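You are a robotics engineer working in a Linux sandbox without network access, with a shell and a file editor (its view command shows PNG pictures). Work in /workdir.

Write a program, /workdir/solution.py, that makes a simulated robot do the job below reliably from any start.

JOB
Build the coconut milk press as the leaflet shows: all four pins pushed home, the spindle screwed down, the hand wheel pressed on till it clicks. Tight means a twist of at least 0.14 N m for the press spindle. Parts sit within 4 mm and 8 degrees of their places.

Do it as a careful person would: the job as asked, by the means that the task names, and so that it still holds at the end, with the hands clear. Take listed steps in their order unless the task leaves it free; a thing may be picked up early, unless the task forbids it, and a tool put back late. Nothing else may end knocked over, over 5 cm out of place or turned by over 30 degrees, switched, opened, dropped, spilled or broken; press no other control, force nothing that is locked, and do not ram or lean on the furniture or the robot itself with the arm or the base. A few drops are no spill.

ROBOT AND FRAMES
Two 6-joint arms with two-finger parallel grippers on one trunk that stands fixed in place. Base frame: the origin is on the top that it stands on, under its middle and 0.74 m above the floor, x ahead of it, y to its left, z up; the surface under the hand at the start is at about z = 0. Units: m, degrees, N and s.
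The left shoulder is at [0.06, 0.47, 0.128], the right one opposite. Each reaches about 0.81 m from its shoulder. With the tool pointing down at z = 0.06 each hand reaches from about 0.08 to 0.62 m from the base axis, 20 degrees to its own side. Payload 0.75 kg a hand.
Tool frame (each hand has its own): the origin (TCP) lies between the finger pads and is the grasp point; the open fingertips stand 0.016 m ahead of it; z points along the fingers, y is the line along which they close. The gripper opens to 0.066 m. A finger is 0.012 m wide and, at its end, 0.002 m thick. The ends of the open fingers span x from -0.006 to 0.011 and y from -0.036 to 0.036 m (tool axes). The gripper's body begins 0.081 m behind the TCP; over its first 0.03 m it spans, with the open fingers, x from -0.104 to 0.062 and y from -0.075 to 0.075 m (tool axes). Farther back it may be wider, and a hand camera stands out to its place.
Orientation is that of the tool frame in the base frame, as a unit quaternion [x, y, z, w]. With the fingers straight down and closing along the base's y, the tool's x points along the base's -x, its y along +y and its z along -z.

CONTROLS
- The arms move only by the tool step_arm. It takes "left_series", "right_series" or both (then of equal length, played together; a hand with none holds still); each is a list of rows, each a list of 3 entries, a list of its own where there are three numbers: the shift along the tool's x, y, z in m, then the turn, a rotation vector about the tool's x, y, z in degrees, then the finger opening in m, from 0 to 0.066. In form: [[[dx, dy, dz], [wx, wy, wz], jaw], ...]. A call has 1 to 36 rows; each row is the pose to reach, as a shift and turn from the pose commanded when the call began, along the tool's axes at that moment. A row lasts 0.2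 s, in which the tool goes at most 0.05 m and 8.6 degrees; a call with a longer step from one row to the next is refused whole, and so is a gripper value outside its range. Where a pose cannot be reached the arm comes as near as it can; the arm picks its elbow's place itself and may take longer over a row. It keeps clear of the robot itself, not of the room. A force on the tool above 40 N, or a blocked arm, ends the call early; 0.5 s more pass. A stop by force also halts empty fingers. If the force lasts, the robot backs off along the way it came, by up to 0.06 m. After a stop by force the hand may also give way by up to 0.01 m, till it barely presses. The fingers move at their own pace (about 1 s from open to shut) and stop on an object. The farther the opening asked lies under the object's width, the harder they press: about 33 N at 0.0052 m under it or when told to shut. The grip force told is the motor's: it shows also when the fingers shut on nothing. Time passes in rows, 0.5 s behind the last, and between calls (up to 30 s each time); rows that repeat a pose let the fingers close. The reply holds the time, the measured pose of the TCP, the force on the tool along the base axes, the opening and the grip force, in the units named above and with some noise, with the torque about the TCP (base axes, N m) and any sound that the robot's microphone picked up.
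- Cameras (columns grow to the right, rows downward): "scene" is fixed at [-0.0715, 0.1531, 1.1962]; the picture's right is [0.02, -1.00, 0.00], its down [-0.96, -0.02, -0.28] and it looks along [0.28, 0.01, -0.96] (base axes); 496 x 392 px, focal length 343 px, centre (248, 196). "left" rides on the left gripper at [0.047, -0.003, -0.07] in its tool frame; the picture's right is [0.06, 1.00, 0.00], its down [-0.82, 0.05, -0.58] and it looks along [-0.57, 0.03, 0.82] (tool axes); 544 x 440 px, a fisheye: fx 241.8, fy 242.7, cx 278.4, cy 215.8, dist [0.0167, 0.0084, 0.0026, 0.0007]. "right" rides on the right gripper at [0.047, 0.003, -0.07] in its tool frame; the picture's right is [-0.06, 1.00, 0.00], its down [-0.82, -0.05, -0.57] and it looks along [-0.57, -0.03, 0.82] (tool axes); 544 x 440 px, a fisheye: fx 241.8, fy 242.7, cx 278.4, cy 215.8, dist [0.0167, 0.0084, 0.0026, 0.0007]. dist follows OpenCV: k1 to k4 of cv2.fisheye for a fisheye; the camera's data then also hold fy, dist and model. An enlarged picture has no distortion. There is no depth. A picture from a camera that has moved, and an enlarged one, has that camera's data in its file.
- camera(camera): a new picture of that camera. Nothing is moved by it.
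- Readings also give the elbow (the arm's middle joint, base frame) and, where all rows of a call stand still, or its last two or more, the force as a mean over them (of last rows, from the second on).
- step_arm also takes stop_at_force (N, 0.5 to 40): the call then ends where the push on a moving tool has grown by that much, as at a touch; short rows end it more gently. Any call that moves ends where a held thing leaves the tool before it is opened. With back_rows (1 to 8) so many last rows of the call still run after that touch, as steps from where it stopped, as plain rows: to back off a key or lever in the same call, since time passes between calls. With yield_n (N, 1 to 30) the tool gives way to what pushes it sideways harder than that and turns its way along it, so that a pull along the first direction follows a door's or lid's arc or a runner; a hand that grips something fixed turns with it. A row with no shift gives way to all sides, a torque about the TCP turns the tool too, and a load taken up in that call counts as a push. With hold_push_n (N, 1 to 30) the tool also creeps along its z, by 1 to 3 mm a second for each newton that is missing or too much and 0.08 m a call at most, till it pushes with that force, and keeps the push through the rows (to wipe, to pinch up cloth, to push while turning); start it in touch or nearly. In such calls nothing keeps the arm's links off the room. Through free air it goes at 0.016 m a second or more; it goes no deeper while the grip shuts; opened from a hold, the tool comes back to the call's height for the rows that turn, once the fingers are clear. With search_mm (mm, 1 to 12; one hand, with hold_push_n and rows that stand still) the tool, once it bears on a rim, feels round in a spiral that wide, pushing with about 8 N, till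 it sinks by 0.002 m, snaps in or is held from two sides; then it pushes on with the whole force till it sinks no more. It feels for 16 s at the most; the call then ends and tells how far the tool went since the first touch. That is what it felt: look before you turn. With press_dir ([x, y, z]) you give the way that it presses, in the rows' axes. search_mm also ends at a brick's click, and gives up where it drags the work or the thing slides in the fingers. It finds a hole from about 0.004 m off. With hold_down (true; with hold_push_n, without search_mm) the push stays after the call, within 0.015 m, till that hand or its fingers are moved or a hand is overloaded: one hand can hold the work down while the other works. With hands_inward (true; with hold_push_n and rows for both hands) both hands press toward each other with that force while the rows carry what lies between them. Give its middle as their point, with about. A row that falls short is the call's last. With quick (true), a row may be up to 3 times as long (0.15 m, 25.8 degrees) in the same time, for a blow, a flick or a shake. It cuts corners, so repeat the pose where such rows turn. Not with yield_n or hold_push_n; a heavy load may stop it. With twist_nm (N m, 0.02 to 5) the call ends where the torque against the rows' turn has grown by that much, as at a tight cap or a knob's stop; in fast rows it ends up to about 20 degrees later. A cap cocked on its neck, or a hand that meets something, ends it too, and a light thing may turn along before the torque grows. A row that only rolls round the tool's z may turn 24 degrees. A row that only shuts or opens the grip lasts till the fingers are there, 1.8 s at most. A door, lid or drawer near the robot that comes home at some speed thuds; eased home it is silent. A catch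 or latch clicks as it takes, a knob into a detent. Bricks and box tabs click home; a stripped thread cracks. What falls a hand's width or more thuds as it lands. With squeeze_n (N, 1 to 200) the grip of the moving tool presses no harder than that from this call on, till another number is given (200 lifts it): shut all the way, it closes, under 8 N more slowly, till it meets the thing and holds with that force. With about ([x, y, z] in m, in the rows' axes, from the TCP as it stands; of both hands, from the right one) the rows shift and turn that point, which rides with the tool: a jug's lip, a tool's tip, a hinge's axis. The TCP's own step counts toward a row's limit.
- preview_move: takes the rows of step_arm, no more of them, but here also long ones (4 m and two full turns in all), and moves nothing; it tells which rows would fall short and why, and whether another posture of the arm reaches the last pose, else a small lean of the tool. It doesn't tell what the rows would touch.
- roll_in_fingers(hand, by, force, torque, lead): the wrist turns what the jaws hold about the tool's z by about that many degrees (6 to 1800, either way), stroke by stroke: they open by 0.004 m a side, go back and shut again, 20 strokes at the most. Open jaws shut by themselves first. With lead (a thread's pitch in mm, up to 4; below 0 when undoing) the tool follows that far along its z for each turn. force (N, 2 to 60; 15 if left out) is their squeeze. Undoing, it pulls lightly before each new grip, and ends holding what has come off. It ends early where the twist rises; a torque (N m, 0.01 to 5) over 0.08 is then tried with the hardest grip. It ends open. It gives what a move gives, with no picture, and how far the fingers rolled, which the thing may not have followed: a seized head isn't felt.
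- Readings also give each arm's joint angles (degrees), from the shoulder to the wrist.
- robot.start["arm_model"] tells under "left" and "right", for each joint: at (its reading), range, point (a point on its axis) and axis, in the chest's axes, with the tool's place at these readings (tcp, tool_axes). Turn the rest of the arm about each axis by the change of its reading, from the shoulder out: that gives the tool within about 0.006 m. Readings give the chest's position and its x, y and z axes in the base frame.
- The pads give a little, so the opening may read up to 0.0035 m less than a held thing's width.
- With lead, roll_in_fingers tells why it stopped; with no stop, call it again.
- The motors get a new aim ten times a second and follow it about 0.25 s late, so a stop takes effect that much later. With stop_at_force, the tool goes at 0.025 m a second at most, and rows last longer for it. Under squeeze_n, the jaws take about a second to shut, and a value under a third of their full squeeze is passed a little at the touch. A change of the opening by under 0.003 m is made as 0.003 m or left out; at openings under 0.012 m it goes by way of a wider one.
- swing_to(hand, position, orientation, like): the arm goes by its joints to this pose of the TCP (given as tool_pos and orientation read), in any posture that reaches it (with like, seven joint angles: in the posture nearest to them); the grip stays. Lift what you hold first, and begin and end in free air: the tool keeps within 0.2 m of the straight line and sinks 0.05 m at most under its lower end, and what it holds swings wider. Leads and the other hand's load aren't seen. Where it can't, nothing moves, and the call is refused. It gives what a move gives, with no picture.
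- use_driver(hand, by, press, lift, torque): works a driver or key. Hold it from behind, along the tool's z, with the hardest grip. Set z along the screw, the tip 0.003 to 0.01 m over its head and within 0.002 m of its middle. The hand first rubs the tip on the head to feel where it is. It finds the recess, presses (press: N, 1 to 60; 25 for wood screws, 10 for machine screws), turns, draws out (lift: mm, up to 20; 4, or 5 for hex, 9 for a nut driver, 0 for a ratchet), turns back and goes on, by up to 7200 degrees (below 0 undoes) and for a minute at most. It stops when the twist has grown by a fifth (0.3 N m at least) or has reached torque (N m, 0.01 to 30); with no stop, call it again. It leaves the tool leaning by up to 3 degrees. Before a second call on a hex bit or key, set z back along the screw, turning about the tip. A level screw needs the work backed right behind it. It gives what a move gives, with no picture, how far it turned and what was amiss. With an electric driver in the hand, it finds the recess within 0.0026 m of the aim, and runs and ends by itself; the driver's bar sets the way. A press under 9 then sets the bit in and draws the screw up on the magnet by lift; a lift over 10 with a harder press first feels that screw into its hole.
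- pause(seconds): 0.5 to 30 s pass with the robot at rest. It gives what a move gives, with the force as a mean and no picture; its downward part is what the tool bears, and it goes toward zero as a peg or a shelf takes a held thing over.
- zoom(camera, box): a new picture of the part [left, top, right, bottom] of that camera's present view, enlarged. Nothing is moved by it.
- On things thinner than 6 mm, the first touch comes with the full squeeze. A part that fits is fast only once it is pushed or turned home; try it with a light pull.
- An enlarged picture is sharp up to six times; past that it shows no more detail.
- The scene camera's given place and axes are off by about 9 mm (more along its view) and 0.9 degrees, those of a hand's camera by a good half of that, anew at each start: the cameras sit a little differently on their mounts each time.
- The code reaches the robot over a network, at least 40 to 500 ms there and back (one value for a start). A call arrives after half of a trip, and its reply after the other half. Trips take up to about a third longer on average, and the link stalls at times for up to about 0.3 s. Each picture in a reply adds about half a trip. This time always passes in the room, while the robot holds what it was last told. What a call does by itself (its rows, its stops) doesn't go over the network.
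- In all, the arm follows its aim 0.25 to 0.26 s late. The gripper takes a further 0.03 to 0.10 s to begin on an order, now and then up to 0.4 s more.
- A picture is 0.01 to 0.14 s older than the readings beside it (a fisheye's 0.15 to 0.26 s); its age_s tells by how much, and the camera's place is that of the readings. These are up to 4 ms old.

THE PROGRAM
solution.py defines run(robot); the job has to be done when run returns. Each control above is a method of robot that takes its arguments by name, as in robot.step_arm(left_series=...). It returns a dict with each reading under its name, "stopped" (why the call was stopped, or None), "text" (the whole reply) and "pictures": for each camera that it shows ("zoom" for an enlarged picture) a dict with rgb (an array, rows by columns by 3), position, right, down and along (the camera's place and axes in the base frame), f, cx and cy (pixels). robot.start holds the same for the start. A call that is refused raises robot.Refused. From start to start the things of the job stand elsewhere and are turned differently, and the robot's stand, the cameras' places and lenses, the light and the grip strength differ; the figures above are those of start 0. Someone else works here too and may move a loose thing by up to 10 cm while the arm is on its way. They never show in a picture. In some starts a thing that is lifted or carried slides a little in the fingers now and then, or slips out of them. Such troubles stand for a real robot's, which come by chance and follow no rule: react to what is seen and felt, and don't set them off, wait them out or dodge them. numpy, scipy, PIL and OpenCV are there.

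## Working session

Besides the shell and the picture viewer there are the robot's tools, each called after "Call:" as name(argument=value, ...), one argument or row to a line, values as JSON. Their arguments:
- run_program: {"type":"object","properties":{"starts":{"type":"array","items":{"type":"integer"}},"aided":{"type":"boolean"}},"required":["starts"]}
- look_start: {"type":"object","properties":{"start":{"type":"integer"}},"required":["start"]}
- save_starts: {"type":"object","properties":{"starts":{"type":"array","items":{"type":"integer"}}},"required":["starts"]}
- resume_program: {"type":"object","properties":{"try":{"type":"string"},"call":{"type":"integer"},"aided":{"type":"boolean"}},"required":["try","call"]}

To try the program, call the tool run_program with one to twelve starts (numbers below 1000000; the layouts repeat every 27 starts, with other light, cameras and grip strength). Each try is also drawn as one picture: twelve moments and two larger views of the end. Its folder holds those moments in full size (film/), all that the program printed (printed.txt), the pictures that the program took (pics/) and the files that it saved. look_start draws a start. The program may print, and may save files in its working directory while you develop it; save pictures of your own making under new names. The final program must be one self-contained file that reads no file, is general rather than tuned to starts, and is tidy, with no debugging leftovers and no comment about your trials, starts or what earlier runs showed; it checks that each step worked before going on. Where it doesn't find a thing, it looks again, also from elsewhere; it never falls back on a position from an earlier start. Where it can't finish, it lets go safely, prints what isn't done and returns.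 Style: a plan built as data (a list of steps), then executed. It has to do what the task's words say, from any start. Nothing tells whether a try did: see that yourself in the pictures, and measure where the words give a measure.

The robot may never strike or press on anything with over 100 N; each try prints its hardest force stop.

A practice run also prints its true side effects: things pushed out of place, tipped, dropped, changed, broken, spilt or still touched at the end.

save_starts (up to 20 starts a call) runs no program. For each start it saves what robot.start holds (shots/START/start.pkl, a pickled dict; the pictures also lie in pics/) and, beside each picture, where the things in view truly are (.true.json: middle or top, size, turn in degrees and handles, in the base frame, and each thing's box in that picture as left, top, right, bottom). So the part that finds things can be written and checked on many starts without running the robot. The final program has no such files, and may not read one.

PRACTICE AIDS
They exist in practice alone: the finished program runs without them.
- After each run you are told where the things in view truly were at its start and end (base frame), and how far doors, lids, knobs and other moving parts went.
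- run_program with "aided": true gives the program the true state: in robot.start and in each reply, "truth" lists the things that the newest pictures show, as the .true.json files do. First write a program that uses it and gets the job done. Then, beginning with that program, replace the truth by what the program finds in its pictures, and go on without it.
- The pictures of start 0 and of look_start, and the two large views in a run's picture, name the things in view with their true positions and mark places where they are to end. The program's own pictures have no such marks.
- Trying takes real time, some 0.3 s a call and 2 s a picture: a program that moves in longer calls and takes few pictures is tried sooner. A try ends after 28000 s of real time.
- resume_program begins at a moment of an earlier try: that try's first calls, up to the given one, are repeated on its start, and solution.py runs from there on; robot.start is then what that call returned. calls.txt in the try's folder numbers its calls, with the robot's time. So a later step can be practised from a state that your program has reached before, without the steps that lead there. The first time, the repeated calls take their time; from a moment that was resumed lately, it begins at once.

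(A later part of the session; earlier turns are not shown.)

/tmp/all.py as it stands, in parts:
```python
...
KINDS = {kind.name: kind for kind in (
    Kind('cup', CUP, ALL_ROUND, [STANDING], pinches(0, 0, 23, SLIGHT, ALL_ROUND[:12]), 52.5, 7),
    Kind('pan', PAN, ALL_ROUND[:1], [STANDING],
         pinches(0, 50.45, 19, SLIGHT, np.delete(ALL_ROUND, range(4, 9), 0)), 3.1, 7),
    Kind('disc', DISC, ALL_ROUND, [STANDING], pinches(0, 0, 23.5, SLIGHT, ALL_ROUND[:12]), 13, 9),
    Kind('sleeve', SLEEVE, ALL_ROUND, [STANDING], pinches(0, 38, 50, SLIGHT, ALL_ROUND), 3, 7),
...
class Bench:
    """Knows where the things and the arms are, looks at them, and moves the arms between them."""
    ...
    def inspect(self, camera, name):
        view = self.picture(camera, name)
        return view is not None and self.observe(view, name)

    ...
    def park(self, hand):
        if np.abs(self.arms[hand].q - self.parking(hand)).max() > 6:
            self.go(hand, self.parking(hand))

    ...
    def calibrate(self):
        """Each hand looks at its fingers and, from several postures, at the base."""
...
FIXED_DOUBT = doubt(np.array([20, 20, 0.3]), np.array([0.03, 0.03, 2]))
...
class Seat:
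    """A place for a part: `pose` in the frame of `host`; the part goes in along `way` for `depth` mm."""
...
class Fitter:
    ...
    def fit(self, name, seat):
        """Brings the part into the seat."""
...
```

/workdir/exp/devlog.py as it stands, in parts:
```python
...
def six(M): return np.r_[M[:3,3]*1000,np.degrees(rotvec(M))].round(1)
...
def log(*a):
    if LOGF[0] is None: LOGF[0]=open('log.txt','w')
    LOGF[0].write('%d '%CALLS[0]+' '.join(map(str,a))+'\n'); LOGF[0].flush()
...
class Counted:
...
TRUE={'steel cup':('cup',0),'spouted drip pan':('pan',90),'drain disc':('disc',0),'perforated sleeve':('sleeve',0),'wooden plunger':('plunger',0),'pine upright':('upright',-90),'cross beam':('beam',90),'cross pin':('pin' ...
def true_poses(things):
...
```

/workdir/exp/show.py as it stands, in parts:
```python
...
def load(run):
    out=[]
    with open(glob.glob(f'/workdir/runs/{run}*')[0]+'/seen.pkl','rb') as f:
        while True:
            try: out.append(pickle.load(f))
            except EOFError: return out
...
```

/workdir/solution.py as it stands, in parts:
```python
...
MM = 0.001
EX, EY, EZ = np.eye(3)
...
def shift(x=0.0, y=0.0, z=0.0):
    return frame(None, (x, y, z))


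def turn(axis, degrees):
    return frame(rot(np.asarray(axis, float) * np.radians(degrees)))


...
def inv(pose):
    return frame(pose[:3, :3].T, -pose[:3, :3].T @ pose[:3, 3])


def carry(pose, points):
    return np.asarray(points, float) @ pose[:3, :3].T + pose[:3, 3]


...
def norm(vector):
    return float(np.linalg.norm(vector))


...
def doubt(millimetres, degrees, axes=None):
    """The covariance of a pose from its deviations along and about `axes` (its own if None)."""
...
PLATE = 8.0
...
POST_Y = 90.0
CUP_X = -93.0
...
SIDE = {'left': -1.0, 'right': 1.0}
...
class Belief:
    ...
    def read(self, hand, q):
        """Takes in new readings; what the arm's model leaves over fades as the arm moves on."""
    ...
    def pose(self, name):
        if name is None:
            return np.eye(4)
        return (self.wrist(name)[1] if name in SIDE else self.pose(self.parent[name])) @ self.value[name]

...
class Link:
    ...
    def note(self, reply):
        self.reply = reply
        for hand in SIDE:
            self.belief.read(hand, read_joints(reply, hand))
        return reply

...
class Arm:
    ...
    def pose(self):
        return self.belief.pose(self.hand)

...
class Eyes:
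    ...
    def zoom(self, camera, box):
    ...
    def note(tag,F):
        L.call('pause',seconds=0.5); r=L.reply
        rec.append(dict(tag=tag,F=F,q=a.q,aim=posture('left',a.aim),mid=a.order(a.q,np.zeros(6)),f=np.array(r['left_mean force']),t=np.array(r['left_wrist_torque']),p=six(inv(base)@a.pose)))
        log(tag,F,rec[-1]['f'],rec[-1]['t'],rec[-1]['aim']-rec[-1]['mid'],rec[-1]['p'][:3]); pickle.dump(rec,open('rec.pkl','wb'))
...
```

```bash
cd /workdir && cat src/k_fit.py exp/devlog.py exp/dev.py exp/show.py exp/x1.py mont.py
```

```text
# ---------------------------------------------------------------- taking a part and putting it in its place

def moved(pose, vector):
    return frame(None, vector) @ pose


class Seat:
    """A place for a part: `pose` in the frame of `host`; the part goes in along `way` for `depth` mm."""

    def __init__(self, host, pose, depth, way=-EZ, lead=0.0, among=(), force=4.0, short=0.0):
        self.host, self.offset, self.depth, self.heading, self.lead = host, pose, depth * MM, np.array(way), lead * MM
        self.among, self.force, self.short = [host, *among], force, short * MM

    def pose(self, bench):
        return bench.pose(self.host) @ self.offset

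    def way(self, bench):
        return bench.pose(self.host)[:3, :3] @ self.heading


class Hop:
    def __init__(self, hand, grasp, seat, like, cost):
        self.hand, self.grasp, self.seat, self.like, self.cost = hand, grasp, seat, like, cost


def own_doubt(kind, millimetres, degrees):
    """A doubt in the part's own axes that leaves a round part's turn about its axis alone."""
    return doubt(millimetres, np.array([degrees, degrees, 0.01 if kind.round else degrees]))


def standoffs(kind, grasps):
    """How far behind each grasp the hand has to be to be clear of the part."""
    backs = np.array([0.035, 0.05, 0.065, 0.08, 0.1])
    poses = grasps[:, None] @ np.array([shift(z=-back) for back in backs])
    room = Obstacles([(kind.shape, np.eye(4))], floor=-1.0).room(poses, hand_balls(kind.jaw))
    return backs[np.minimum((room < 0.012).sum(1), len(backs) - 1)]


class Fitter:
    def __init__(self, bench):
        self.bench, self.belief = bench, bench.belief

    # ---- choosing grasps

    def grasp_costs(self, hand, name, poses, grasps, rise, but=()):
        """The cost of each grasp (columns) of the part at each of the poses (rows)."""
        kind = self.bench.things[name]
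        obstacles, balls = self.bench.obstacles(hand, [name, *but], False), hand_balls(kind.jaw)
        tools = poses[:, None] @ grasps
        cost = awkwardness(hand, tools, obstacles, balls)
        i, j = np.nonzero(np.isfinite(cost))
        if len(i):
            behind = tools[i, j].copy()
            behind[:, :3, 3] -= behind[:, :3, 2] * standoffs(kind, grasps)[j, None]
            for there in (behind, (behind + tools[i, j]) / 2, frame(None, rise) @ tools[i, j]):
                cost[i, j] += 0.2 * awkwardness(hand, there, obstacles, balls)
        return cost

    def free_spots(self, name):
        """Resting poses of the part on free parts of the bench."""
        kind, obstacles = self.bench.things[name], self.bench.obstacles('left', [name], False)
        obstacles.floor = -1.0
        rest = min(kind.rests, key=lambda rest: abs(abs(rest[2, 2]) - abs(self.bench.pose(name)[2, 2])))
        yaws = [0] if kind.round and abs(rest[2, 2]) > 0.9 else range(0, 360, 45)
        poses = np.array([shift(x, y) @ turn(EZ, yaw) @ rest for x in np.arange(0.1, 0.5, 0.03)
                          for y in np.arange(-0.25, 0.6, 0.03) for yaw in yaws])
        room = obstacles.room(poses, kind.skin)
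        poses = poses[room > 0.015]
        middle = np.abs(poses[:, 1, 3] - (self.bench.pose(name)[1, 3] + 0.1) / 4) + 0.5 * np.abs(poses[:, 0, 3] - 0.25)
        return poses[np.argsort(middle + DICE.uniform(0, 0.15, len(poses)))[:90]]

    def next_hop(self, name, seat, hands=tuple(SIDE)):
        """The first move of the easiest way into the seat, directly or by a free spot on the bench."""
        kind, bench = self.bench.things[name], self.bench
        likes = seat.pose(bench) @ kind.turns
        starts, ends, hops = {}, {}, []
        for hand in SIDE:
            starts[hand] = self.grasp_costs(hand, name, bench.pose(name)[None], kind.grasps, self.way_out(name))[0]
            into = self.grasp_costs(hand, name, likes[:1] if kind.round else likes, kind.grasps,
                                    -seat.way(bench) * (seat.depth + 0.025), seat.among[1:])
            if kind.round:
                into = np.array([into[0, kind.turned[k]] for k in range(len(likes))])
            ends[hand] = 1.5 * into + (0 if hand in hands else np.inf)
            total = starts[hand] + ends[hand]
            like, grasp = np.unravel_index(total.argmin(), total.shape)
            hops.append(Hop(hand, kind.grasps[grasp], seat, kind.turns[like], total[like, grasp]))
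        if min(hop.cost for hop in hops) > 4.0:
            spots = self.free_spots(name)
            onward = np.full(len(spots), np.inf)
            for hand in SIDE:
                best = ends[hand].min(0)
                useful = [i for i in np.argsort(best)[:120] if np.isfinite(best[i])]
                if useful and len(spots):
                    costs = self.grasp_costs(hand, name, spots, kind.grasps[useful], 0.04 * EZ) + best[useful]
                    onward = np.minimum(onward, costs.min(1))
            for hand in SIDE:
                useful = [i for i in np.argsort(starts[hand])[:80] if np.isfinite(starts[hand][i])]
                if useful and len(spots):
                    total = (self.grasp_costs(hand, name, spots, kind.grasps[useful], 0.04 * EZ) + starts[hand][useful]
                             + onward[:, None] + 1.5)
                    spot, grasp = np.unravel_index(total.argmin(), total.shape)
                    hops.append(Hop(hand, kind.grasps[useful[grasp]], Seat(None, spots[spot], 3), np.eye(4), total[spot, grasp]))
        hop = min(hops, key=lambda hop: hop.cost)
        log('hops', name, [(h.hand, h.seat.host, round(h.cost, 1)) for h in hops])  # dev
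        if not np.isfinite(hop.cost):
            raise Trouble('no grasp brings the %s to its place' % name)
        return hop

    def way_out(self, name):
        return 0.045 * EZ

    # ---- taking

    def pick(self, name, hop):
        bench, hand = self.bench, hop.hand
        arm, kind = bench.arms[hand], bench.things[name]
        back = shift(z=-standoffs(kind, hop.grasp[None])[0])
        bench.park(OTHER[hand])
        arm.jaw = OPEN
        bench.go(hand, arm.solve(bench.pose(name) @ hop.grasp @ back))
        if not bench.inspect(hand, name):
            raise Trouble('the %s is not where it was' % name)
        arm.jaw = kind.jaw
        arm.line(bench.pose(name) @ hop.grasp @ back)
        arm.line(bench.pose(name) @ hop.grasp @ shift(z=-0.024))
        bench.inspect(hand, name)
        grasp = bench.pose(name) @ hop.grasp
        arm.settle(grasp @ shift(z=-0.022), PAD, 1.0 * MM, 3)
        arm.line(grasp, 0.008)
        arm.settle(grasp, PAD, 0.8 * MM, 3)
        log('at grasp', six(inv(grasp) @ arm.pose))  # dev
        arm.grip(0.0)
        log('gripped', arm.width, bench.link.reply[hand + '_grasp_force'])  # dev
        self.belief.hang(name, hand)
        self.belief.loosen(name, own_doubt(kind, 1.2, 2.0))
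        arm.line(moved(arm.pose, self.way_out(name)), 0.01)
        if not bench.inspect(hand, name):
            raise Trouble('the %s did not come along' % name)
        log('in hand', six(hop.grasp @ self.belief.value[name]), arm.width)  # dev

    # ---- putting

    def seated_tool(self, name, hop):
        """The tool's pose when the part, as it is held now, is in its seat."""
        kind, held = self.bench.things[name], self.belief.value[name]
        goal = hop.seat.pose(self.bench) @ hop.like
        if kind.round:
            goal = kind.nearest(goal, goal @ hop.grasp @ held)
        return goal @ inv(held)

    def look_in_hand(self, name, hand, millimetres=0.5, degrees=0.7):
        self.belief.loosen(name, own_doubt(self.bench.things[name], millimetres, degrees))
        if not self.bench.inspect(hand, name):
            self.belief.loosen(name, own_doubt(self.bench.things[name], 4, 6))
            if not self.bench.inspect(hand, name):
                raise Trouble('the %s is no longer in the hand' % name)

    def put(self, name, hop):
        bench, hand, seat = self.bench, hop.hand, hop.seat
        arm, kind, way = bench.arms[hand], bench.things[name], seat.way(bench)
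        bench.go(hand, arm.solve(moved(self.seated_tool(name, hop), -way * (seat.depth + 0.025))))
        self.look_in_hand(name, hand)
        if seat.host:
            bench.inspect(hand, seat.host)
        for attempt in range(3):
            arm.line(moved(self.seated_tool(name, hop), -way * (seat.depth + 0.004)), 0.008)
            self.look_in_hand(name, hand, 0.2, 0.3)
            if self.insert(name, hop):
                break
        else:
            raise Trouble('the %s does not go in' % name)
        self.let_go(name, hand)

    def insert(self, name, hop):
        arm, seat = self.bench.arms[hop.hand], hop.seat
        goal, way = self.seated_tool(name, hop), seat.way(self.bench)
        lead = carry(inv(goal) @ seat.pose(self.bench), seat.lead * EZ)

        def left():
            return (carry(goal, lead) - carry(arm.pose, lead)) @ way

        n = arm.settle(moved(goal, -way * (seat.depth + 0.003)), lead, 0.45 * MM)
        log('hover', n, (carry(arm.pose, lead) - carry(goal, lead)) / MM)  # dev
        stuck = 0
        while left() > seat.short + 0.7 * MM and stuck < 4:
            before = left()
            step = min(0.005 if before > seat.depth - 0.004 else 0.012, before - seat.short + 0.0015)
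            if stuck:
                arm.stir(moved(goal, -way * (before - 0.001)), way, (0.5 + 0.8 * stuck) * MM, seat.force * (0.6 + 0.4 * stuck))
            else:
                arm.line(moved(goal, -way * (before - step)), 0.004)
            stuck = stuck + 1 if before - left() < 0.3 * step else 0
            log('  in', stuck, (carry(arm.pose, lead) - carry(goal, lead)) / MM, self.bench.link.reply[hop.hand + '_wrist_force'])  # dev
            if stuck > 1 and left() < seat.short + 0.002:
                break
        return left() < seat.short + 0.002

    def let_go(self, name, hand):
        arm, kind = self.bench.arms[hand], self.bench.things[name]
        arm.relax()
        back = standoffs(kind, inv(self.belief.value[name])[None])[0]
        self.belief.hang(name, None)
        self.belief.loosen(name, own_doubt(kind, 1.0, 1.5))
        arm.grip(kind.jaw)
        arm.line(arm.pose @ shift(z=-back), 0.012)

    def fit(self, name, seat):
        """Brings the part into the seat."""
        for attempt in range(3):
            hop = self.next_hop(name, seat)
            self.pick(name, hop)
            self.put(name, hop)
            self.bench.arms[hop.hand].grip(OPEN)
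            self.bench.inspect(hop.hand, name)
            log('placed', name, six(inv(hop.seat.pose(self.bench)) @ self.bench.things[name].nearest(hop.seat.pose(self.bench), self.bench.pose(name))), six(inv(hop.seat.pose(self.bench) @ hop.like) @ self.bench.pose(name)))  # dev
            if hop.seat is seat:
                return


import pickle, os, time
np.set_printoptions(suppress=True,linewidth=170,precision=1)
def six(M): return np.r_[M[:3,3]*1000,np.degrees(rotvec(M))].round(1)
LOGF=[None]; CALLS=[0]; SEEN=[]
def log(*a):
    if LOGF[0] is None: LOGF[0]=open('log.txt','w')
    LOGF[0].write('%d '%CALLS[0]+' '.join(map(str,a))+'\n'); LOGF[0].flush()
def seen(bench,view,name,shape,others,hidden,m,good):
    cam=bench.pose((view.camera,'camera')); k=len(SEEN); SEEN.append(0)
    log('   see#%d'%k,view.camera,name,'q%.2f w%d s%.1f'%(m.quality,m.weight,m.surprise),six(inv(bench.pose(name))@m.pose),'' if good else 'BAD')
    with open('seen.pkl','ab') as f:
        pickle.dump(dict(k=k,name=name,camera=view.camera,jpg=cv2.imencode('.jpg',view.rgb,[1,96])[1],f=view.focal,c=view.centre,cam=cam,prior=bench.pose(name),cov=bench.belief.spread(name,(view.camera,'camera')),found=m.pose,q=m.quality,widths=view.widths,
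            things={n:(kd.name,bench.pose(n)) for n,kd in bench.things.items()},tools={h:bench.pose(h) for h in SIDE},joints={h:bench.belief.wrist(h)[0] for h in SIDE}),f)
class Counted:
    def __init__(s,robot): s.r=robot; s.start=robot.start; s.Refused=robot.Refused; s.truth=None
    def __getattr__(s,n):
        def f(**k):
            CALLS[0]+=1; r=getattr(s.r,n)(**k)
            if r.get('truth'): s.truth=r['truth']
            snd=[l for l in r.get('text','').split('\n') if any(w in l for w in('sound','heard','click','thud','crack'))]
            if snd: log('SOUND',snd)
            return r
        return f
TRUE={'steel cup':('cup',0),'spouted drip pan':('pan',90),'drain disc':('disc',0),'perforated sleeve':('sleeve',0),'wooden plunger':('plunger',0),'pine upright':('upright',-90),'cross beam':('beam',90),'cross pin':('pin',90),'press spindle':('spindle',90),'hand wheel':('wheel',30),'upright holder':('holder',90),'pin rest':('rest',90)}
def true_poses(things):
    out=[]
    for t in things:
        if t['name'] not in TRUE: continue
        k,dy=TRUE[t['name']]; K=KINDS[k]; P=shift(*t['centre'][:2])@turn(EZ,t['yaw']+dy)
        if k=='pin': P=P@shift(-0.038,0,0.014)@turn(EY,90)
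        elif k=='upright' and t['tilt']>45: P=P@turn(EZ,180)@K.rests[1 if t['foot_top_z'][1]<0.028 else 2]
        else: P=P@K.rests[0]
        out.append((k,P))
    return out
import os
os.environ.setdefault('OMP_NUM_THREADS','1'); os.environ.setdefault('OPENBLAS_NUM_THREADS','1')
import glob,sys,pickle,time,json
sys.path.insert(0,'/workdir')
import mont
exec(compile(''.join(open(f).read() for f in sorted(glob.glob('/workdir/src/[a-y]_*.py'))),'/tmp/all.py','exec'))
open('/tmp/all.py','w').write(''.join(open(f).read() for f in sorted(glob.glob('/workdir/src/[a-y]_*.py'))))
np.set_printoptions(suppress=True,linewidth=170,precision=2)
def campose(p):
    U,_,V=np.linalg.svd(np.array([p['right'],p['down'],p['along']]).T); return frame(U@V,p['position'])
def mkview(p): return View(p['rgb'],p['f'],np.array([p['cx'],p['cy']])-0.5,'cam')
def rpose(r,h): return frame(Rotation.from_quat(r[h+'_orientation']).as_matrix(),r[h+'_tool_pos'])
def draw(view,camera,shape,pose,others=(),im=None,col=(0,0,255),hidden=FINGER):
    if im is None: im=view.rgb[:,:,::-1].copy()
    o=Outline(view,camera,shape,pose,others,3.0,hidden)
    for a in o.pixels: cv2.circle(im,tuple(np.round(a*16).astype(int)),10,col,-1,cv2.LINE_AA,4)
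    return im
def six(M): return np.r_[M[:3,3]*1000,np.degrees(rotvec(M))]
exec(open('/workdir/exp/dev.py').read())
def load(run):
    out=[]
    with open(glob.glob(f'/workdir/runs/{run}*')[0]+'/seen.pkl','rb') as f:
        while True:
            try: out.append(pickle.load(f))
            except EOFError: return out
def scene_of(e):
    v=View(cv2.imdecode(e['jpg'],1),e['f'],e['c'],e['camera'])
    others=[(KINDS[k].shape,P) for n,(k,P) in e['things'].items() if n!=e['name']]+[(jaws(e['widths'][h]),e['tools'][h]) for h in SIDE if h!=e['name']]
    shape=jaws(e['widths'][e['name']]) if e['name'] in SIDE else KINDS[e['things'][e['name']][0]].shape
    return v,shape,others
if __name__=='__main__':
    S=load(sys.argv[1]); ims=[]; ks=[int(k) for k in sys.argv[3:]]
    for k in ks:
        e=S[k]; v,shape,others=scene_of(e); hid=ROBOT if e['name'] in SIDE else FINGER
        im=draw(v,e['cam'],shape,e['prior'],others,col=(255,200,0),hidden=hid) if gap(e['prior'],e['found'])[0]>0.002 else None
        ims.append(draw(v,e['cam'],shape,e['found'],others,im,hidden=hid))
    mont.mont(ims,min(len(ims),3 if len(ims)<7 else 4),scale=float(sys.argv[2]),labels=['%d %s %.2f'%(k,S[k]['name'],S[k]['q']) for k in ks])

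import pickle
DOWN = np.diag([-1.0, 1, -1, 1])
def aimed(yaw, tilt=0, roll=0): return turn(EZ, yaw) @ turn(EY, -tilt) @ DOWN @ turn(EZ, roll)
def six(M): return np.r_[M[:3,3]*1000,np.degrees(rotvec(M))].round(2)
np.set_printoptions(suppress=True,linewidth=170,precision=2)
OUT=[]
def log(*a): OUT.append(' '.join(map(str,a))); open('log.txt','w').write('\n'.join(OUT)+'\n')
def observe(B, view, name, shape, others=(), hidden=FINGER):
    cam=(view.camera,'camera'); noise=doubt(0.12,0.04)
    m=match(view,B.pose(cam),shape,B.pose(name),B.spread(name,cam)+noise,others,hidden)
    ok=m.quality>0.5 and m.surprise<6
    log(view.camera,name,'q %.2f w %d s %.1f'%(m.quality,m.weight,m.surprise),six(inv(B.pose(name))@m.pose),ok)
    if ok: B.take(name,cam,m,noise)
    return ok
def go(a,q):
    n=int(abs(q-a.q).max()/6)+2; path=a.q+(q-a.q)*np.sin(np.arange(1,n+1)/n*np.pi/2)[:,None]
    try: a.follow(path)
    except Trouble as e: log('GO',e,a.link.reply['text'][:300],q,a.q); a.swing(a.q)
def setup(robot):
    B=Belief()
    for h in SIDE: B.doubt_arm(h)
    L=Link(robot,B); A={h:Arm(L,h) for h in SIDE}; E=Eyes(L)
    H=[t for t in robot.start['truth'] if t['name']=='steel spindle']
    B.put('base',shift(0.39,0.083+(H[0]['centre'][1]+0.545 if H else 0),0),doubt(np.array([15,15,0.3]),np.array([0.03,0.03,2])))
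    park={h:posture(h,shift(0.3,-0.52*SIDE[h],0.3)@aimed(0)) for h in SIDE}
    for h in SIDE: A[h].swing(park[h])
    views=[]
    v=E.look('scene',carry(B.pose('base'),BASE.corners),0.05); observe(B,v,'base',BASE); views.append((v,'base'))
    rng=np.random.default_rng(1)
    for h in SIDE:
        v=E.look(h,carry(B.pose(h),[(0,y,z) for y in(-.045,.045) for z in (0.02,-0.015)]),0.01); observe(B,v,h,jaws(v.widths[h]),(),ROBOT); views.append((v,h))
        P=B.pose('base')[:3,3]+(-0.03,0,0.03); az=heading(P-shoulder(h)); Q=[]
        while len(Q)<60:
            R=aimed(az+rng.uniform(-50,50),rng.uniform(-10,60),rng.uniform(-130,130)*(rng.random()<.6)); C=R@E.given[h]
            d=unit(C[:3,2]-rng.uniform(0.25,0.5)*C[:3,1]); p=P-rng.uniform(0.25,0.4)*d-C[:3,3]
            q=posture(h,shift(*p)@R)
            if p[2]<0.24 or p[0]>0.38 or p[0]<0.12 or leeway(q)<5 or abs(q[3])>80 or d[2]>-0.45: continue
            Q.append(q)
        Q=np.array(Q); used=[Q[np.argmin(np.abs(Q[:,3])+np.abs(Q[:,5]))]]
        for k in range(5):
            go(A[h],used[-1])
            v=E.look(h,carry(B.pose('base'),BASE.corners),0.05 if k<2 else 0.015); observe(B,v,'base',BASE,[(jaws(v.widths[h]),B.pose(h))]); views.append((v,'base'))
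            used.append(Q[np.linalg.norm((Q[:,None]-np.array(used))*[2,2,2,1,1,.5],axis=2).min(1).argmax()])
        go(A[h],park[h])
    for h in SIDE: B.doubt_arm(h)
    for c in E.given: E.doubt_camera(c)
    B.put('base',B.value['base'],doubt(np.array([15,15,0.3]),np.array([0.03,0.03,2])))
    for v,name in views:
        for h in SIDE: B.read(h,v.readings[h])
        if name in SIDE: observe(B,v,name,jaws(v.widths[name]),(),ROBOT)
        else: observe(B,v,name,BASE,[(jaws(v.widths[h]),B.pose(h)) for h in SIDE])
    L.note(L.reply)
    log('base',six(B.pose('base')))
    for h in SIDE: log(h,B.value[h,'offset'],B.value[h,'give'],six(inv(E.given[h])@B.value[h,'camera']),np.sqrt(np.diag(B.spread('base',h)))*1000)
    return B,L,A,E,park
import sys,cv2,numpy as np
def mont(ims,cols,out='/tmp/a.png',scale=1.0,labels=None):
    ims=[cv2.imread(i) if isinstance(i,str) else i for i in ims]
    h=max(i.shape[0] for i in ims);w=max(i.shape[1] for i in ims)
    rows=(len(ims)+cols-1)//cols
    M=np.zeros((rows*h,cols*w,3),np.uint8)
    for k,i in enumerate(ims):
        M[k//cols*h:k//cols*h+i.shape[0],k%cols*w:k%cols*w+i.shape[1]]=i
        if labels: cv2.putText(M,str(labels[k]),(k%cols*w+4,k//cols*h+20),0,0.6/max(scale,0.5),(0,255,255),2)
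    if scale!=1: M=cv2.resize(M,None,fx=scale,fy=scale,interpolation=cv2.INTER_AREA if scale<1 else cv2.INTER_CUBIC)
    cv2.imwrite(out,M)
if __name__=='__main__':
    import os
    mont(sys.argv[3:],int(sys.argv[1]),scale=float(sys.argv[2]),labels=[os.path.basename(x)[:-4] for x in sys.argv[3:]])
```

View /workdir/start0/pics/000_scene.png

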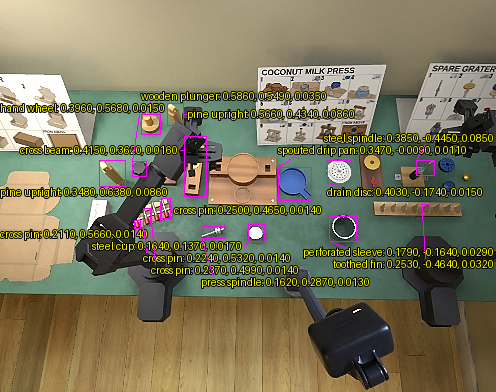

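```bash
cd /workdir && python3 - <<'E'
import json
for s in (0,15):
    import glob
    f=sorted(glob.glob(f'shots/{s}/pics/*scene*.true.json'))[0]
    T=json.load(open(f))
    T=T if isinstance(T,list) else T
    print(s,type(T))
    for t in (T if isinstance(T,list) else T.get('things',T)): print({k:t[k] for k in t if k not in('box',)})
E
```

```text
0 <class 'dict'>
{'name': 'steel cup', 'centre': [0.164, 0.137, 0.017], 'size': [0.054, 0.053, 0.034], 'yaw': 15.0, 'tilt': 0, 'foot_top_z': [0.0, 0.034]}
{'name': 'spouted drip pan', 'centre': [0.347, -0.009, 0.011], 'size': [0.104, 0.136, 0.022], 'yaw': -46.0, 'tilt': 0, 'foot_top_z': [0.0, 0.022]}
{'name': 'drain disc', 'centre': [0.403, -0.174, 0.015], 'size': [0.091, 0.091, 0.03], 'yaw': 22.0, 'tilt': 0, 'foot_top_z': [0.0, 0.03]}
{'name': 'perforated sleeve', 'centre': [0.179, -0.164, 0.029], 'size': [0.079, 0.079, 0.058], 'yaw': -28.0, 'tilt': 0, 'foot_top_z': [0.0, 0.058]}
{'name': 'wooden plunger', 'centre': [0.586, 0.549, 0.035], 'size': [0.07, 0.07, 0.07], 'yaw': 103.0, 'tilt': 0, 'foot_top_z': [0.0, 0.07]}
{'name': 'pine upright', 'centre': [0.566, 0.434, 0.086], 'size': [0.03, 0.026, 0.172], 'yaw': -36.0, 'tilt': 0, 'foot_top_z': [0.0, 0.172]}
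{'name': 'pine upright', 'centre': [0.348, 0.638, 0.086], 'size': [0.03, 0.026, 0.172], 'yaw': 127.0, 'tilt': 0, 'foot_top_z': [0.0, 0.172]}
{'name': 'cross beam', 'centre': [0.415, 0.362, 0.016], 'size': [0.23, 0.05, 0.032], 'yaw': -4.0, 'tilt': 0, 'foot_top_z': [0.0, 0.032]}
{'name': 'cross pin', 'centre': [0.211, 0.566, 0.014], 'size': [0.018, 0.018, 0.076], 'yaw': -69.0, 'tilt': 90, 'foot_top_z': [0.005, 0.023]}
{'name': 'cross pin', 'centre': [0.224, 0.532, 0.014], 'size': [0.018, 0.018, 0.076], 'yaw': -69.0, 'tilt': 90, 'foot_top_z': [0.005, 0.023]}
{'name': 'cross pin', 'centre': [0.237, 0.499, 0.014], 'size': [0.018, 0.018, 0.076], 'yaw': -69.0, 'tilt': 90, 'foot_top_z': [0.005, 0.023]}
{'name': 'cross pin', 'centre': [0.25, 0.465, 0.014], 'size': [0.018, 0.018, 0.076], 'yaw': -69.0, 'tilt': 90, 'foot_top_z': [0.005, 0.023]}
{'name': 'press spindle', 'centre': [0.162, 0.287, 0.013], 'size': [0.03, 0.03, 0.086], 'yaw': 162.0, 'tilt': 81, 'foot_top_z': [-0.011, 0.036]}
{'name': 'hand wheel', 'centre': [0.396, 0.568, 0.015], 'size': [0.056, 0.056, 0.03], 'yaw': -165.0, 'tilt': 0, 'foot_top_z': [0.0, 0.03]}
{'name': 'steel spindle', 'centre': [0.385, -0.445, 0.085], 'size': [0.024, 0.024, 0.146], 'yaw': -90.0, 'tilt': 0, 'foot_top_z': [0.012, 0.158]}
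{'name': 'toothed fin', 'centre': [0.253, -0.464, 0.032], 'size': [0.026, 0.002, 0.056], 'yaw': 180.0, 'tilt': 0, 'foot_top_z': [0.004, 0.06]}
15 <class 'dict'>
{'name': 'steel cup', 'centre': [0.164, -0.057, 0.017], 'size': [0.054, 0.053, 0.034], 'yaw': 113.0, 'tilt': 0, 'foot_top_z': [0.0, 0.034]}
{'name': 'spouted drip pan', 'centre': [0.571, 0.187, 0.011], 'size': [0.104, 0.136, 0.022], 'yaw': 90.0, 'tilt': 0, 'foot_top_z': [0.0, 0.022]}
{'name': 'drain disc', 'centre': [0.325, -0.189, 0.015], 'size': [0.091, 0.091, 0.03], 'yaw': 119.0, 'tilt': 0, 'foot_top_z': [0.0, 0.03]}
{'name': 'perforated sleeve', 'centre': [0.169, 0.09, 0.029], 'size': [0.079, 0.079, 0.058], 'yaw': -88.0, 'tilt': 0, 'foot_top_z': [0.0, 0.058]}
{'name': 'wooden plunger', 'centre': [0.16, 0.208, 0.035], 'size': [0.07, 0.07, 0.07], 'yaw': -177.0, 'tilt': 0, 'foot_top_z': [0.0, 0.07]}
{'name': 'pine upright', 'centre': [0.03, 0.252, 0.015], 'size': [0.03, 0.026, 0.172], 'yaw': -138.0, 'tilt': 90, 'foot_top_z': [0.0, 0.03]}
{'name': 'pine upright', 'centre': [0.104, 0.32, 0.086], 'size': [0.03, 0.026, 0.172], 'yaw': 115.0, 'tilt': 0, 'foot_top_z': [0.0, 0.172]}
{'name': 'cross beam', 'centre': [0.504, 0.545, 0.016], 'size': [0.23, 0.05, 0.032], 'yaw': -172.0, 'tilt': 0, 'foot_top_z': [0.0, 0.032]}
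{'name': 'cross pin', 'centre': [0.266, 0.469, 0.014], 'size': [0.018, 0.018, 0.076], 'yaw': -90.0, 'tilt': 90, 'foot_top_z': [0.005, 0.023]}
{'name': 'cross pin', 'centre': [0.266, 0.433, 0.014], 'size': [0.018, 0.018, 0.076], 'yaw': -90.0, 'tilt': 90, 'foot_top_z': [0.005, 0.023]}
{'name': 'cross pin', 'centre': [0.266, 0.397, 0.014], 'size': [0.018, 0.018, 0.076], 'yaw': -90.0, 'tilt': 90, 'foot_top_z': [0.005, 0.023]}
{'name': 'cross pin', 'centre': [0.265, 0.361, 0.014], 'size': [0.018, 0.018, 0.076], 'yaw': -90.0, 'tilt': 90, 'foot_top_z': [0.005, 0.023]}
{'name': 'press spindle', 'centre': [0.615, 0.296, 0.013], 'size': [0.03, 0.03, 0.086], 'yaw': -60.0, 'tilt': 81, 'foot_top_z': [-0.011, 0.036]}
{'name': 'hand wheel', 'centre': [0.558, 0.405, 0.015], 'size': [0.056, 0.056, 0.03], 'yaw': 168.0, 'tilt': 0, 'foot_top_z': [0.0, 0.03]}
{'name': 'steel spindle', 'centre': [0.385, -0.545, 0.085], 'size': [0.024, 0.024, 0.146], 'yaw': -90.0, 'tilt': 0, 'foot_top_z': [0.012, 0.158]}
{'name': 'brass back plate', 'centre': [0.435, -0.395, 0.02], 'size': [0.058, 0.058, 0.004], 'yaw': 0.0, 'tilt': 0, 'foot_top_z': [0.018, 0.023]}
```

```bash
cd /workdir && cat >> exp/devlog.py <<'E'
def checkpoint(bench,tag):
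    robot=bench.link.robot; bench.link.robot=None
    extra={k:getattr(bench,k) for k in ()}
    things=bench.things; bench.things={n:k.name for n,k in things.items()}
    pickle.dump((bench,CALLS[0]),open('cp_%s.pkl'%tag,'wb'))
    bench.things=things; bench.link.robot=robot
    log('CHECKPOINT',tag,'call',CALLS[0],'clock',bench.link.reply.get('clock'),'cpu %.0f'%time.process_time())
def resumed(robot):
    if 'pictures' in robot.start and 'scene' in robot.start['pictures'] and robot.start['clock']<1: return None,None
    path=open('/workdir/exp/resume.txt').read().strip()
    class U(pickle.Unpickler):
        def find_class(s,m,n): return globals()[n] if n in globals() and not m.startswith(('numpy','scipy','builtins')) else super().find_class(m,n)
    bench,CALLS[0]=U(open(path,'rb')).load()
    bench.things={n:KINDS[k] for n,k in bench.things.items()}; bench.link.robot=robot
    return bench,path.split('cp_')[1][:-4]
def truth_vs(bench,name):
    T=[P for k,P in true_poses(bench.link.robot.truth or []) if k==bench.things[name].name]
    raw=[t for t in bench.link.robot.truth or [] if TRUE.get(t['name'],(0,))[0]==bench.things[name].name]
    if raw:
        t=min(raw,key=lambda t:norm(np.array(t['centre'])-carry(bench.pose(name),bench.things[name].shape.middle)))
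        log('TRUTH',name,t['centre'],t['yaw'],t['tilt'],t['foot_top_z'],'belief',(carry(bench.pose(name),bench.things[name].shape.middle)*1000).round(1))
E
python3 - <<'E'
s=open('/workdir/exp/devlog.py').read()
s=s.replace("P=P@turn(EZ,180)@K.rests","P=P@turn(EZ,90)@K.rests")
open('/workdir/exp/devlog.py','w').write(s)
E
cat > exp/r1.py <<'E'


def seat_at(x, y, z): return shift(x*MM,y*MM,z*MM)
FLOOR_Z=PLATE+36.2+6.8
STEPS=[('cup',Seat('base',seat_at(CUP_X,0,PLATE),5.3)),
 ('pan',Seat('base',seat_at(0,0,PLATE+36.2),5)),
 ('disc',Seat('base',seat_at(0,0,FLOOR_Z),15.2)),
 ('sleeve',Seat('base',seat_at(0,0,FLOOR_Z+5),11)),
 ('plunger',Seat('base',seat_at(0,0,FLOOR_Z+11),52)),
 ('upright0',Seat('base',seat_at(0,-POST_Y,PLATE),36)),
 ('upright1',Seat('base',seat_at(0,POST_Y,PLATE),36)),
 ('beam',Seat('base',seat_at(0,0,PLATE+142),30))]
def run(robot):
    robot=Counted(robot)
    bench,tag=resumed(robot)
    if bench is None:
        bench=Bench(robot); bench.floor=0.19
        for hand in SIDE: bench.park(hand)
        for y in (70,160):
            for x in (70,170,270): robot.zoom(camera='scene',box=[x,y,x+165,y+130])
        robot.camera(camera='scene'); truth=robot.truth
        H=[t for t in robot.start['truth']+truth if t['name']=='steel spindle']
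        dy=H[0]['centre'][1]+0.545 if H else 0
        bench.note('base',KINDS['base'],shift(0.39,0.083+dy,0),FIXED_DOUBT)
        bench.calibrate(); bench.floor=0.0
        log('base',six(bench.pose('base')))
        n={}
        for k,P in true_poses(truth):
            name=k+str(n.get(k,0)) if k in('upright','pin') else k; n[k]=n.get(k,0)+1
            bench.note(name,KINDS[k],P,doubt(np.array([6,6,0.3]),np.array([0.1,0.1,3]),inv(P)))
        if 'holder' not in n: bench.note('holder',KINDS['holder'],shift(0.42,0.355+dy),FIXED_DOUBT)
        for name in list(bench.things): bench.inspect('scene',name)
        checkpoint(bench,'cal'); tag='cal'
    fitter=Fitter(bench)
    names=['cal']+[n for n,_ in STEPS]
    for name,seat in STEPS[names.index(tag):]:
        fitter.fit(name,seat); truth_vs(bench,name)
        checkpoint(bench,name)
E
cat > mk.sh <<'E'
#!/bin/bash
cd /workdir; cat src/[a-y]_*.py exp/devlog.py exp/$1.py > solution.py; python3 -m py_compile solution.py
E
chmod +x mk.sh; ./mk.sh r1
```

```text
(no output)
```

Call:
run_program(
  starts=[1],
  aided=true,
)

```text
start 1: the program crashed; ended at 171 s after 63 calls; force stops 0; side effects: none; picture: runs/012_start1/film.png
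truly, at the start (base frame, m): steel cup middle [0.317, -0.297, 0.017], turned 131.0 degrees; spouted drip pan middle [0.429, -0.122, 0.011], turned -93.0 degrees; drain disc middle [0.453, -0.27, 0.015], turned -27.0 degrees; perforated sleeve middle [0.243, -0.152, 0.029], turned -3.0 degrees; wooden plunger middle [0.442, 0.534, 0.035], turned -132.0 degrees; pine upright middle [0.513, 0.145, 0.086], turned -172.0 degrees; pine upright middle [0.297, 0.467, 0.086], turned -169.0 degrees; cross beam middle [0.349, 0.251, 0.016], turned -1.0 degrees; cross pin middle [0.264, 0.418, 0.014], turned -88.0 degrees; cross pin middle [0.265, 0.382, 0.014], turned -88.0 degrees; cross pin middle [0.267, 0.346, 0.014], turned -88.0 degrees; cross pin middle [0.268, 0.31, 0.014], turned -88.0 degrees; press spindle middle [0.591, 0.291, 0.013], turned -23.0 degrees; hand wheel middle [0.149, 0.342, 0.015], turned -87.0 degrees; steel spindle middle [0.385, -0.545, 0.085], turned -90.0 degrees; brass back plate middle [0.435, -0.395, 0.02], turned 0.0 degrees
truly, at the end (base frame, m): steel cup middle [0.317, -0.297, 0.017], turned 131.0 degrees; spouted drip pan middle [0.429, -0.122, 0.011], turned -93.0 degrees; drain disc middle [0.453, -0.27, 0.015], turned -27.0 degrees; perforated sleeve middle [0.243, -0.152, 0.029], turned -3.0 degrees; wooden plunger middle [0.442, 0.534, 0.035], turned -132.0 degrees; pine upright middle [0.513, 0.145, 0.086], turned -172.0 degrees; pine upright middle [0.297, 0.467, 0.086], turned -169.0 degrees; cross beam middle [0.349, 0.251, 0.016], turned -1.0 degrees; cross pin middle [0.264, 0.418, 0.014], turned -88.0 degrees; cross pin middle [0.265, 0.382, 0.014], turned -88.0 degrees; cross pin middle [0.267, 0.346, 0.014],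 turned -88.0 degrees; cross pin middle [0.268, 0.31, 0.014], turned -88.0 degrees; press spindle middle [0.591, 0.291, 0.013], turned -23.0 degrees; hand wheel middle [0.149, 0.342, 0.015], turned -87.0 degrees; brown mailer right inner wall middle [0.103, 0.698, 0.002], turned to 0.0 degrees (shut 90.0, open 0.0); brown mailer right wall top middle [0.103, 0.73, 0.002], turned to 0.0 degrees (shut 90.0, open 0.0)
truly, parts that move: brown mailer right inner wall turns from 90 (shut) to 0 (open) degrees: 0 at the start, 0 to 0 on the way, 0 at the end; brown mailer right wall top turns from 90 (shut) to 0 (open) degrees: 0 at the start, 0 to 0 on the way, 0 at the end; brown mailer right lid wing turns from 90 (shut) to 0 (open) degrees: 0 at the start, 0 to 0 on the way, 0 at the end
Traceback (most recent call last):
  File "solution.py", line 1639, in run
    checkpoint(bench,'cal'); tag='cal'
    ~~~~~~~~~~^^^^^^^^^^^^^
  File "solution.py", line 1590, in checkpoint
    pickle.dump((bench,CALLS[0]),open('cp_%s.pkl'%tag,'wb'))
    ~~~~~~~~~~~^^^^^^^^^^^^^^^^^^^^^^^^^^^^^^^^^^^^^^^^^^^^^
_pickle.PicklingError: Can't pickle <class '<run_path>.Bench'>: import of module '<run_path>' failed
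```

```bash
cd /workdir && python3 - <<'E'
s=open('/workdir/exp/devlog.py').read()
s=s.replace("def checkpoint(bench,tag):\n","""def register():
    import sys,types
    m=sys.modules['devmod']=types.ModuleType('devmod')
    for n,c in list(globals().items()):
        if isinstance(c,type) and c.__module__ in (__name__,'devmod'): c.__module__='devmod'; setattr(m,n,c)
def checkpoint(bench,tag):
    register()
""")
s=s.replace("""    class U(pickle.Unpickler):
        def find_class(s,m,n): return globals()[n] if n in globals() and not m.startswith(('numpy','scipy','builtins')) else super().find_class(m,n)
    bench,CALLS[0]=U(open(path,'rb')).load()""","""    register(); bench,CALLS[0]=pickle.load(open(path,'rb'))""")
open('/workdir/exp/devlog.py','w').write(s)
E
./mk.sh r1; cat runs/012_start1/log.txt | cut -c1-150; ls runs/012_start1 runs/012_start1/pics | head -40; head -5 runs/012_start1/calls.txt | cut -c1-200
```

```text
1 go left 2 [-90. -21.  97.  -0. 104.  -0.]
4 go right 2 [-90. -21.  97.   0. 104.  -0.]
13    see#0 scene base q0.77 w628 s0.2 [ 2.9  5.   0.1  0.1 -0.1 -0.1] 
14    see#1 left left q0.93 w154 s1.1 [ 2.2 -0.2  0.2 -0.   0.1  0.6] 
14 go left 2 [ 54.  35.  33.   0. 113. 116.]
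17    see#2 left base q0.76 w895 s2.3 [14.9 -5.7  2.4 -0.1 -3.2  5.4] 
17 go left 2 [  53.   33.   39.   -1.  109. -159.]
20    see#3 left base q0.72 w1063 s3.1 [ 0.6 -3.4 -0.3 -0.5 -0.1 -0. ] 
20 go left 2 [ 17. -33. 124.  32.  68. -67.]
23    see#4 left base q0.76 w1368 s3.0 [ 0.6 -1.2  1.7 -0.3  0.   0.3] 
23 go left 3 [ 80. -28. 121. -27.  65.  47.]
25    see#5 left base q0.71 w1409 s5.7 [-2.7  2.9 -4.1  0.5  0.3  0.1] 
25 go left 2 [ 30.  14.  63.  29.  95. 120.]
27    see#6 left base q0.79 w1058 s4.0 [-0.5 -1.8  1.  -0.  -0.   0.1] 
27 go left 2 [ 78.  12.  63. -15.  98. 106.]
29    see#7 left base q0.78 w1368 s3.0 [-0.9  0.4 -0.8  0.1  0.  -0.1] 
29 go left 2 [-90. -21.  97.  -0. 104.  -0.]
32    see#8 right right q0.91 w152 s1.2 [-1.6 -0.7 -3.1 -0.3  0.1  0.4] 
32 go right 2 [  77.  -10.  111.  -35.   40. -126.]
35    see#9 right base q0.78 w968 s1.8 [-2.6 25.2 15.2  3.5  1.   0.4] 
35 go right 3 [ 29.   0.  95.  37.  69. -86.]
37    see#10 right base q0.68 w1153 s4.4 [-4.2 -4.3 -7.3 -0.8  0.2 -0.2] 
37 go right 3 [ 80.  -1.  89. -15.  66.  71.]
39    see#11 right base q0.72 w1355 s4.8 [-3.7  3.5  0.6  0.3  0.2  0.2] 
39 go right 2 [ 42.   5.  78.  34.  67. 126.]
41    see#12 right base q0.71 w1351 s4.2 [ 0.9  0.5  0.6 -0.2 -0.  -0.1] 
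41 go right 2 [ 55. -22. 118.  13.  47.  -9.]
43    see#13 right base q0.64 w1416 s2.6 [-0.4 -0.7 -0.4  0.1  0.  -0.1] 
43 go right 2 [ 31.  36.  32.  37. 105. -49.]
45    see#14 right base q0.60 w1462 s3.0 [ 1.3  1.6  1.4  0.1 -0.1 -0. ] 
45 go right 2 [-90. -21.  97.   0. 104.  -0.]
47    see#15 scene base q0.77 w627 s0.1 [-0.1 -0.2  0.6  0.  -0.  -0. ] 
47    see#16 left left q0.93 w155 s0.5 [-0.2 -0.2  0.   0.2  0.1  0.1] 
47    see#17 left base q0.76 w893 s0.4 [ 0.3  0.8  2.5  0.2 -0.2  0.1] 
47    see#18 left base q0.72 w1071 s1.7 [ 0.9 -1.7 -0.2 -0.3 -0.   0. ] 
47    see#19 left base q0.76 w1362 s2.9 [ 1.7  0.1  1.5 -0.  -0.6  0.5] 
47    see#20 left base q0.71 w1406 s5.5 [-1.2  3.7 -3.5  0.6  0.2  0.2] 
47    see#21 left base q0.79 w1061 s3.4 [-0.  -0.7  0.8  0.1 -0.1  0.2] 
47    see#22 left base q0.78 w1367 s2.9 [-0.5  0.8 -0.6  0.1  0.  -0.1] 
47    see#23 right right q0.91 w153 s0.5 [-0.4 -0.4 -0.  -0.2  0.1 -0.1] 
47    see#24 right base q0.78 w969 s0.4 [-0.   1.   0.   0.2  0.4  0. ] 
47    see#25 right base q0.68 w1157 s4.6 [-2.9 -3.7 -4.7 -0.5 -0.1 -0.2] 
47    see#26 right base q0.71 w1355 s4.8 [-2.3  3.   2.   0.4  0.1  0.1] 
47    see#27 right base q0.72 w1353 s4.0 [ 0.9  0.5  0.7 -0.2 -0.  -0.1] 
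47    see#28 right base q0.64 w1410 s3.0 [-0.5 -0.7  0.4  0.1 -0.  -0.1] 
47    see#29 right base q0.60 w1464 s2.5 [ 1.1  1.3  1.1  0.1 -0.1 -0. ] 
47 base [388.7  83.8   0.4   0.1  -0.1   0.1]
48    see#30 scene base q0.72 w1178 s1.0 [ 0.4  0.7 -0.8  0.1 -0.   0. ] 
49    see#31 scene cup q0.55 w193 s2.5 [ 3.2  4.1 -1.9 -0.  -0.1 -0.1] 
50    see#32 scene pan q0.80 w518 s3.7 [-5.3 -0.2 -2.  -0.1  0.  -0.1] 
51    see#33 scene disc q0.60 w554 s2.4 [-4.8 -2.8 -1.  -0.1  0.1  0.1] 
52    see#34 scene sleeve q0.75 w280 s2.1 [-5.3 -1.3 -0.9 -0.1 -0.  -0. ] 
53    see#35 scene plunger q0.76 w349 s2.6 [ 5.9 -4.2 -1.3  0.1 -0.1  2. ] 
54    see#36 scene upright0 q0.66 w314 s1.8 [ 0.4  6.5 -0.4 -0.1 -0.   0.4] 
55    see#37 scene upright1 q0.73 w314 s1.7 [-0.2  7.  -0.4 -0.1 -0.1 -1.2] 
56    see#38 scene beam q0.87 w609 s2.2 [-1.   5.9 -0.8  0.1  0.   0.5] 
57    see#39 scene pin0 q0.25 w170 s1.0 [ 0.  -1.6 -4.3  2.1 -0.  -0. ] BAD
58    see#40 scene pin1 q0.27 w170 s0.9 [ 0.  -1.5 -4.   1.7 -0.  -0. ] BAD
59    see#41 scene pin2 q0.28 w171 s1.0 [ 0.  -1.4 -4.7  1.7  0.   0. ] BAD
60    see#42 scene pin3 q0.28 w170 s1.1 [ 0.1 -1.3 -4.8  2.1 -0.  -0. ] BAD
61    see#43 scene spindle q0.15 w91 s0.9 [-0.5 -4.7 -2.9  0.1 -0.  -0. ] BAD
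62    see#44 scene wheel q0.49 w267 s2.1 [-2.1 -6.7 -0.5 -0.  -0.1  4.2] BAD
63    see#45 scene holder q0.90 w391 s1.4 [-6.3 -0.8 -0.6  0.   0.   0.1] 
runs/012_start1:
calls.txt
cp_cal.pkl
film
film.png
log.txt
pics
printed.txt
seen.pkl
solution.py

runs/012_start1/pics:
000_left.json
000_left.png
000_right.json
000_right.png
000_scene.json
000_scene.png
008_zoom.json
008_zoom.png
009_zoom.json
009_zoom.png
010_zoom.json
010_zoom.png
011_zoom.json
011_zoom.png
012_zoom.json
012_zoom.png
013_zoom.json
013_zoom.png
014_scene.json
014_scene.png
015_zoom.json
015_zoom.png
016_zoom.json
016_zoom.png
020_zoom.json
020_zoom.png
024_zoom.json
024_zoom.png
1 0.9 s swing_to
2 8.9 s step_arm
3 11.3 s step_arm
4 12.3 s swing_to
5 19.5 s step_arm
```

Call:
run_program(
  starts=[1],
  aided=true,
)

```text
start 1: the program crashed; ended at 293 s after 126 calls; force stops 0; side effects: none; picture: runs/013_start1/film.png
truly, at the start (base frame, m): steel cup middle [0.317, -0.297, 0.017], turned 131.0 degrees; spouted drip pan middle [0.429, -0.122, 0.011], turned -93.0 degrees; drain disc middle [0.453, -0.27, 0.015], turned -27.0 degrees; perforated sleeve middle [0.243, -0.152, 0.029], turned -3.0 degrees; wooden plunger middle [0.442, 0.534, 0.035], turned -132.0 degrees; pine upright middle [0.513, 0.145, 0.086], turned -172.0 degrees; pine upright middle [0.297, 0.467, 0.086], turned -169.0 degrees; cross beam middle [0.349, 0.251, 0.016], turned -1.0 degrees; cross pin middle [0.264, 0.418, 0.014], turned -88.0 degrees; cross pin middle [0.265, 0.382, 0.014], turned -88.0 degrees; cross pin middle [0.267, 0.346, 0.014], turned -88.0 degrees; cross pin middle [0.268, 0.31, 0.014], turned -88.0 degrees; press spindle middle [0.591, 0.291, 0.013], turned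 -23.0 degrees; hand wheel middle [0.149, 0.342, 0.015], turned -87.0 degrees; steel spindle middle [0.385, -0.545, 0.085], turned -90.0 degrees; brass back plate middle [0.435, -0.395, 0.02], turned 0.0 degrees
truly, at the end (base frame, m): steel cup middle [0.301, 0.085, 0.027], turned 123.0 degrees; spouted drip pan middle [0.38, 0.085, 0.057], turned -95.0 degrees; drain disc middle [0.453, -0.27, 0.015], turned -27.0 degrees; perforated sleeve middle [0.243, -0.152, 0.029], turned -3.0 degrees; wooden plunger middle [0.442, 0.534, 0.035], turned -132.0 degrees; pine upright middle [0.513, 0.145, 0.086], turned -172.0 degrees; pine upright middle [0.297, 0.467, 0.086], turned -169.0 degrees; cross beam middle [0.349, 0.251, 0.016], turned -1.0 degrees; cross pin middle [0.264, 0.418, 0.014], turned -88.0 degrees; cross pin middle [0.265, 0.382, 0.014], turned -88.0 degrees; cross pin middle [0.267, 0.346, 0.014], turned -88.0 degrees; cross pin middle [0.268, 0.31, 0.014], turned -88.0 degrees; press spindle middle [0.591, 0.291, 0.013], turned -23.0 degrees; hand wheel middle [0.149, 0.342, 0.015], turned -87.0 degrees; press leaflet middle [0.629, -0.165, 0.133], turned -90.0 degrees; brown mailer right inner wall middle [0.103, 0.698, 0.002], turned to 0.0 degrees (shut 90.0, open 0.0)
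truly, parts that move: brown mailer right inner wall turns from 90 (shut) to 0 (open) degrees: 0 at the start, 0 to 0 on the way, 0 at the end; brown mailer right wall top turns from 90 (shut) to 0 (open) degrees: 0 at the start, 0 to 0 on the way, 0 at the end; brown mailer right lid wing turns from 90 (shut) to 0 (open) degrees: 0 at the start, 0 to 0 on the way, 0 at the end
Traceback (most recent call last):
  File "solution.py", line 1647, in run
    fitter.fit(name,seat); truth_vs(bench,name)
    ~~~~~~~~~~^^^^^^^^^^^
  File "solution.py", line 1542, in fit
    hop = self.next_hop(name, seat)
  File "solution.py", line 1438, in next_hop
    raise Trouble('no grasp brings the %s to its place' % name)
devmod.Trouble: no grasp brings the disc to its place
```

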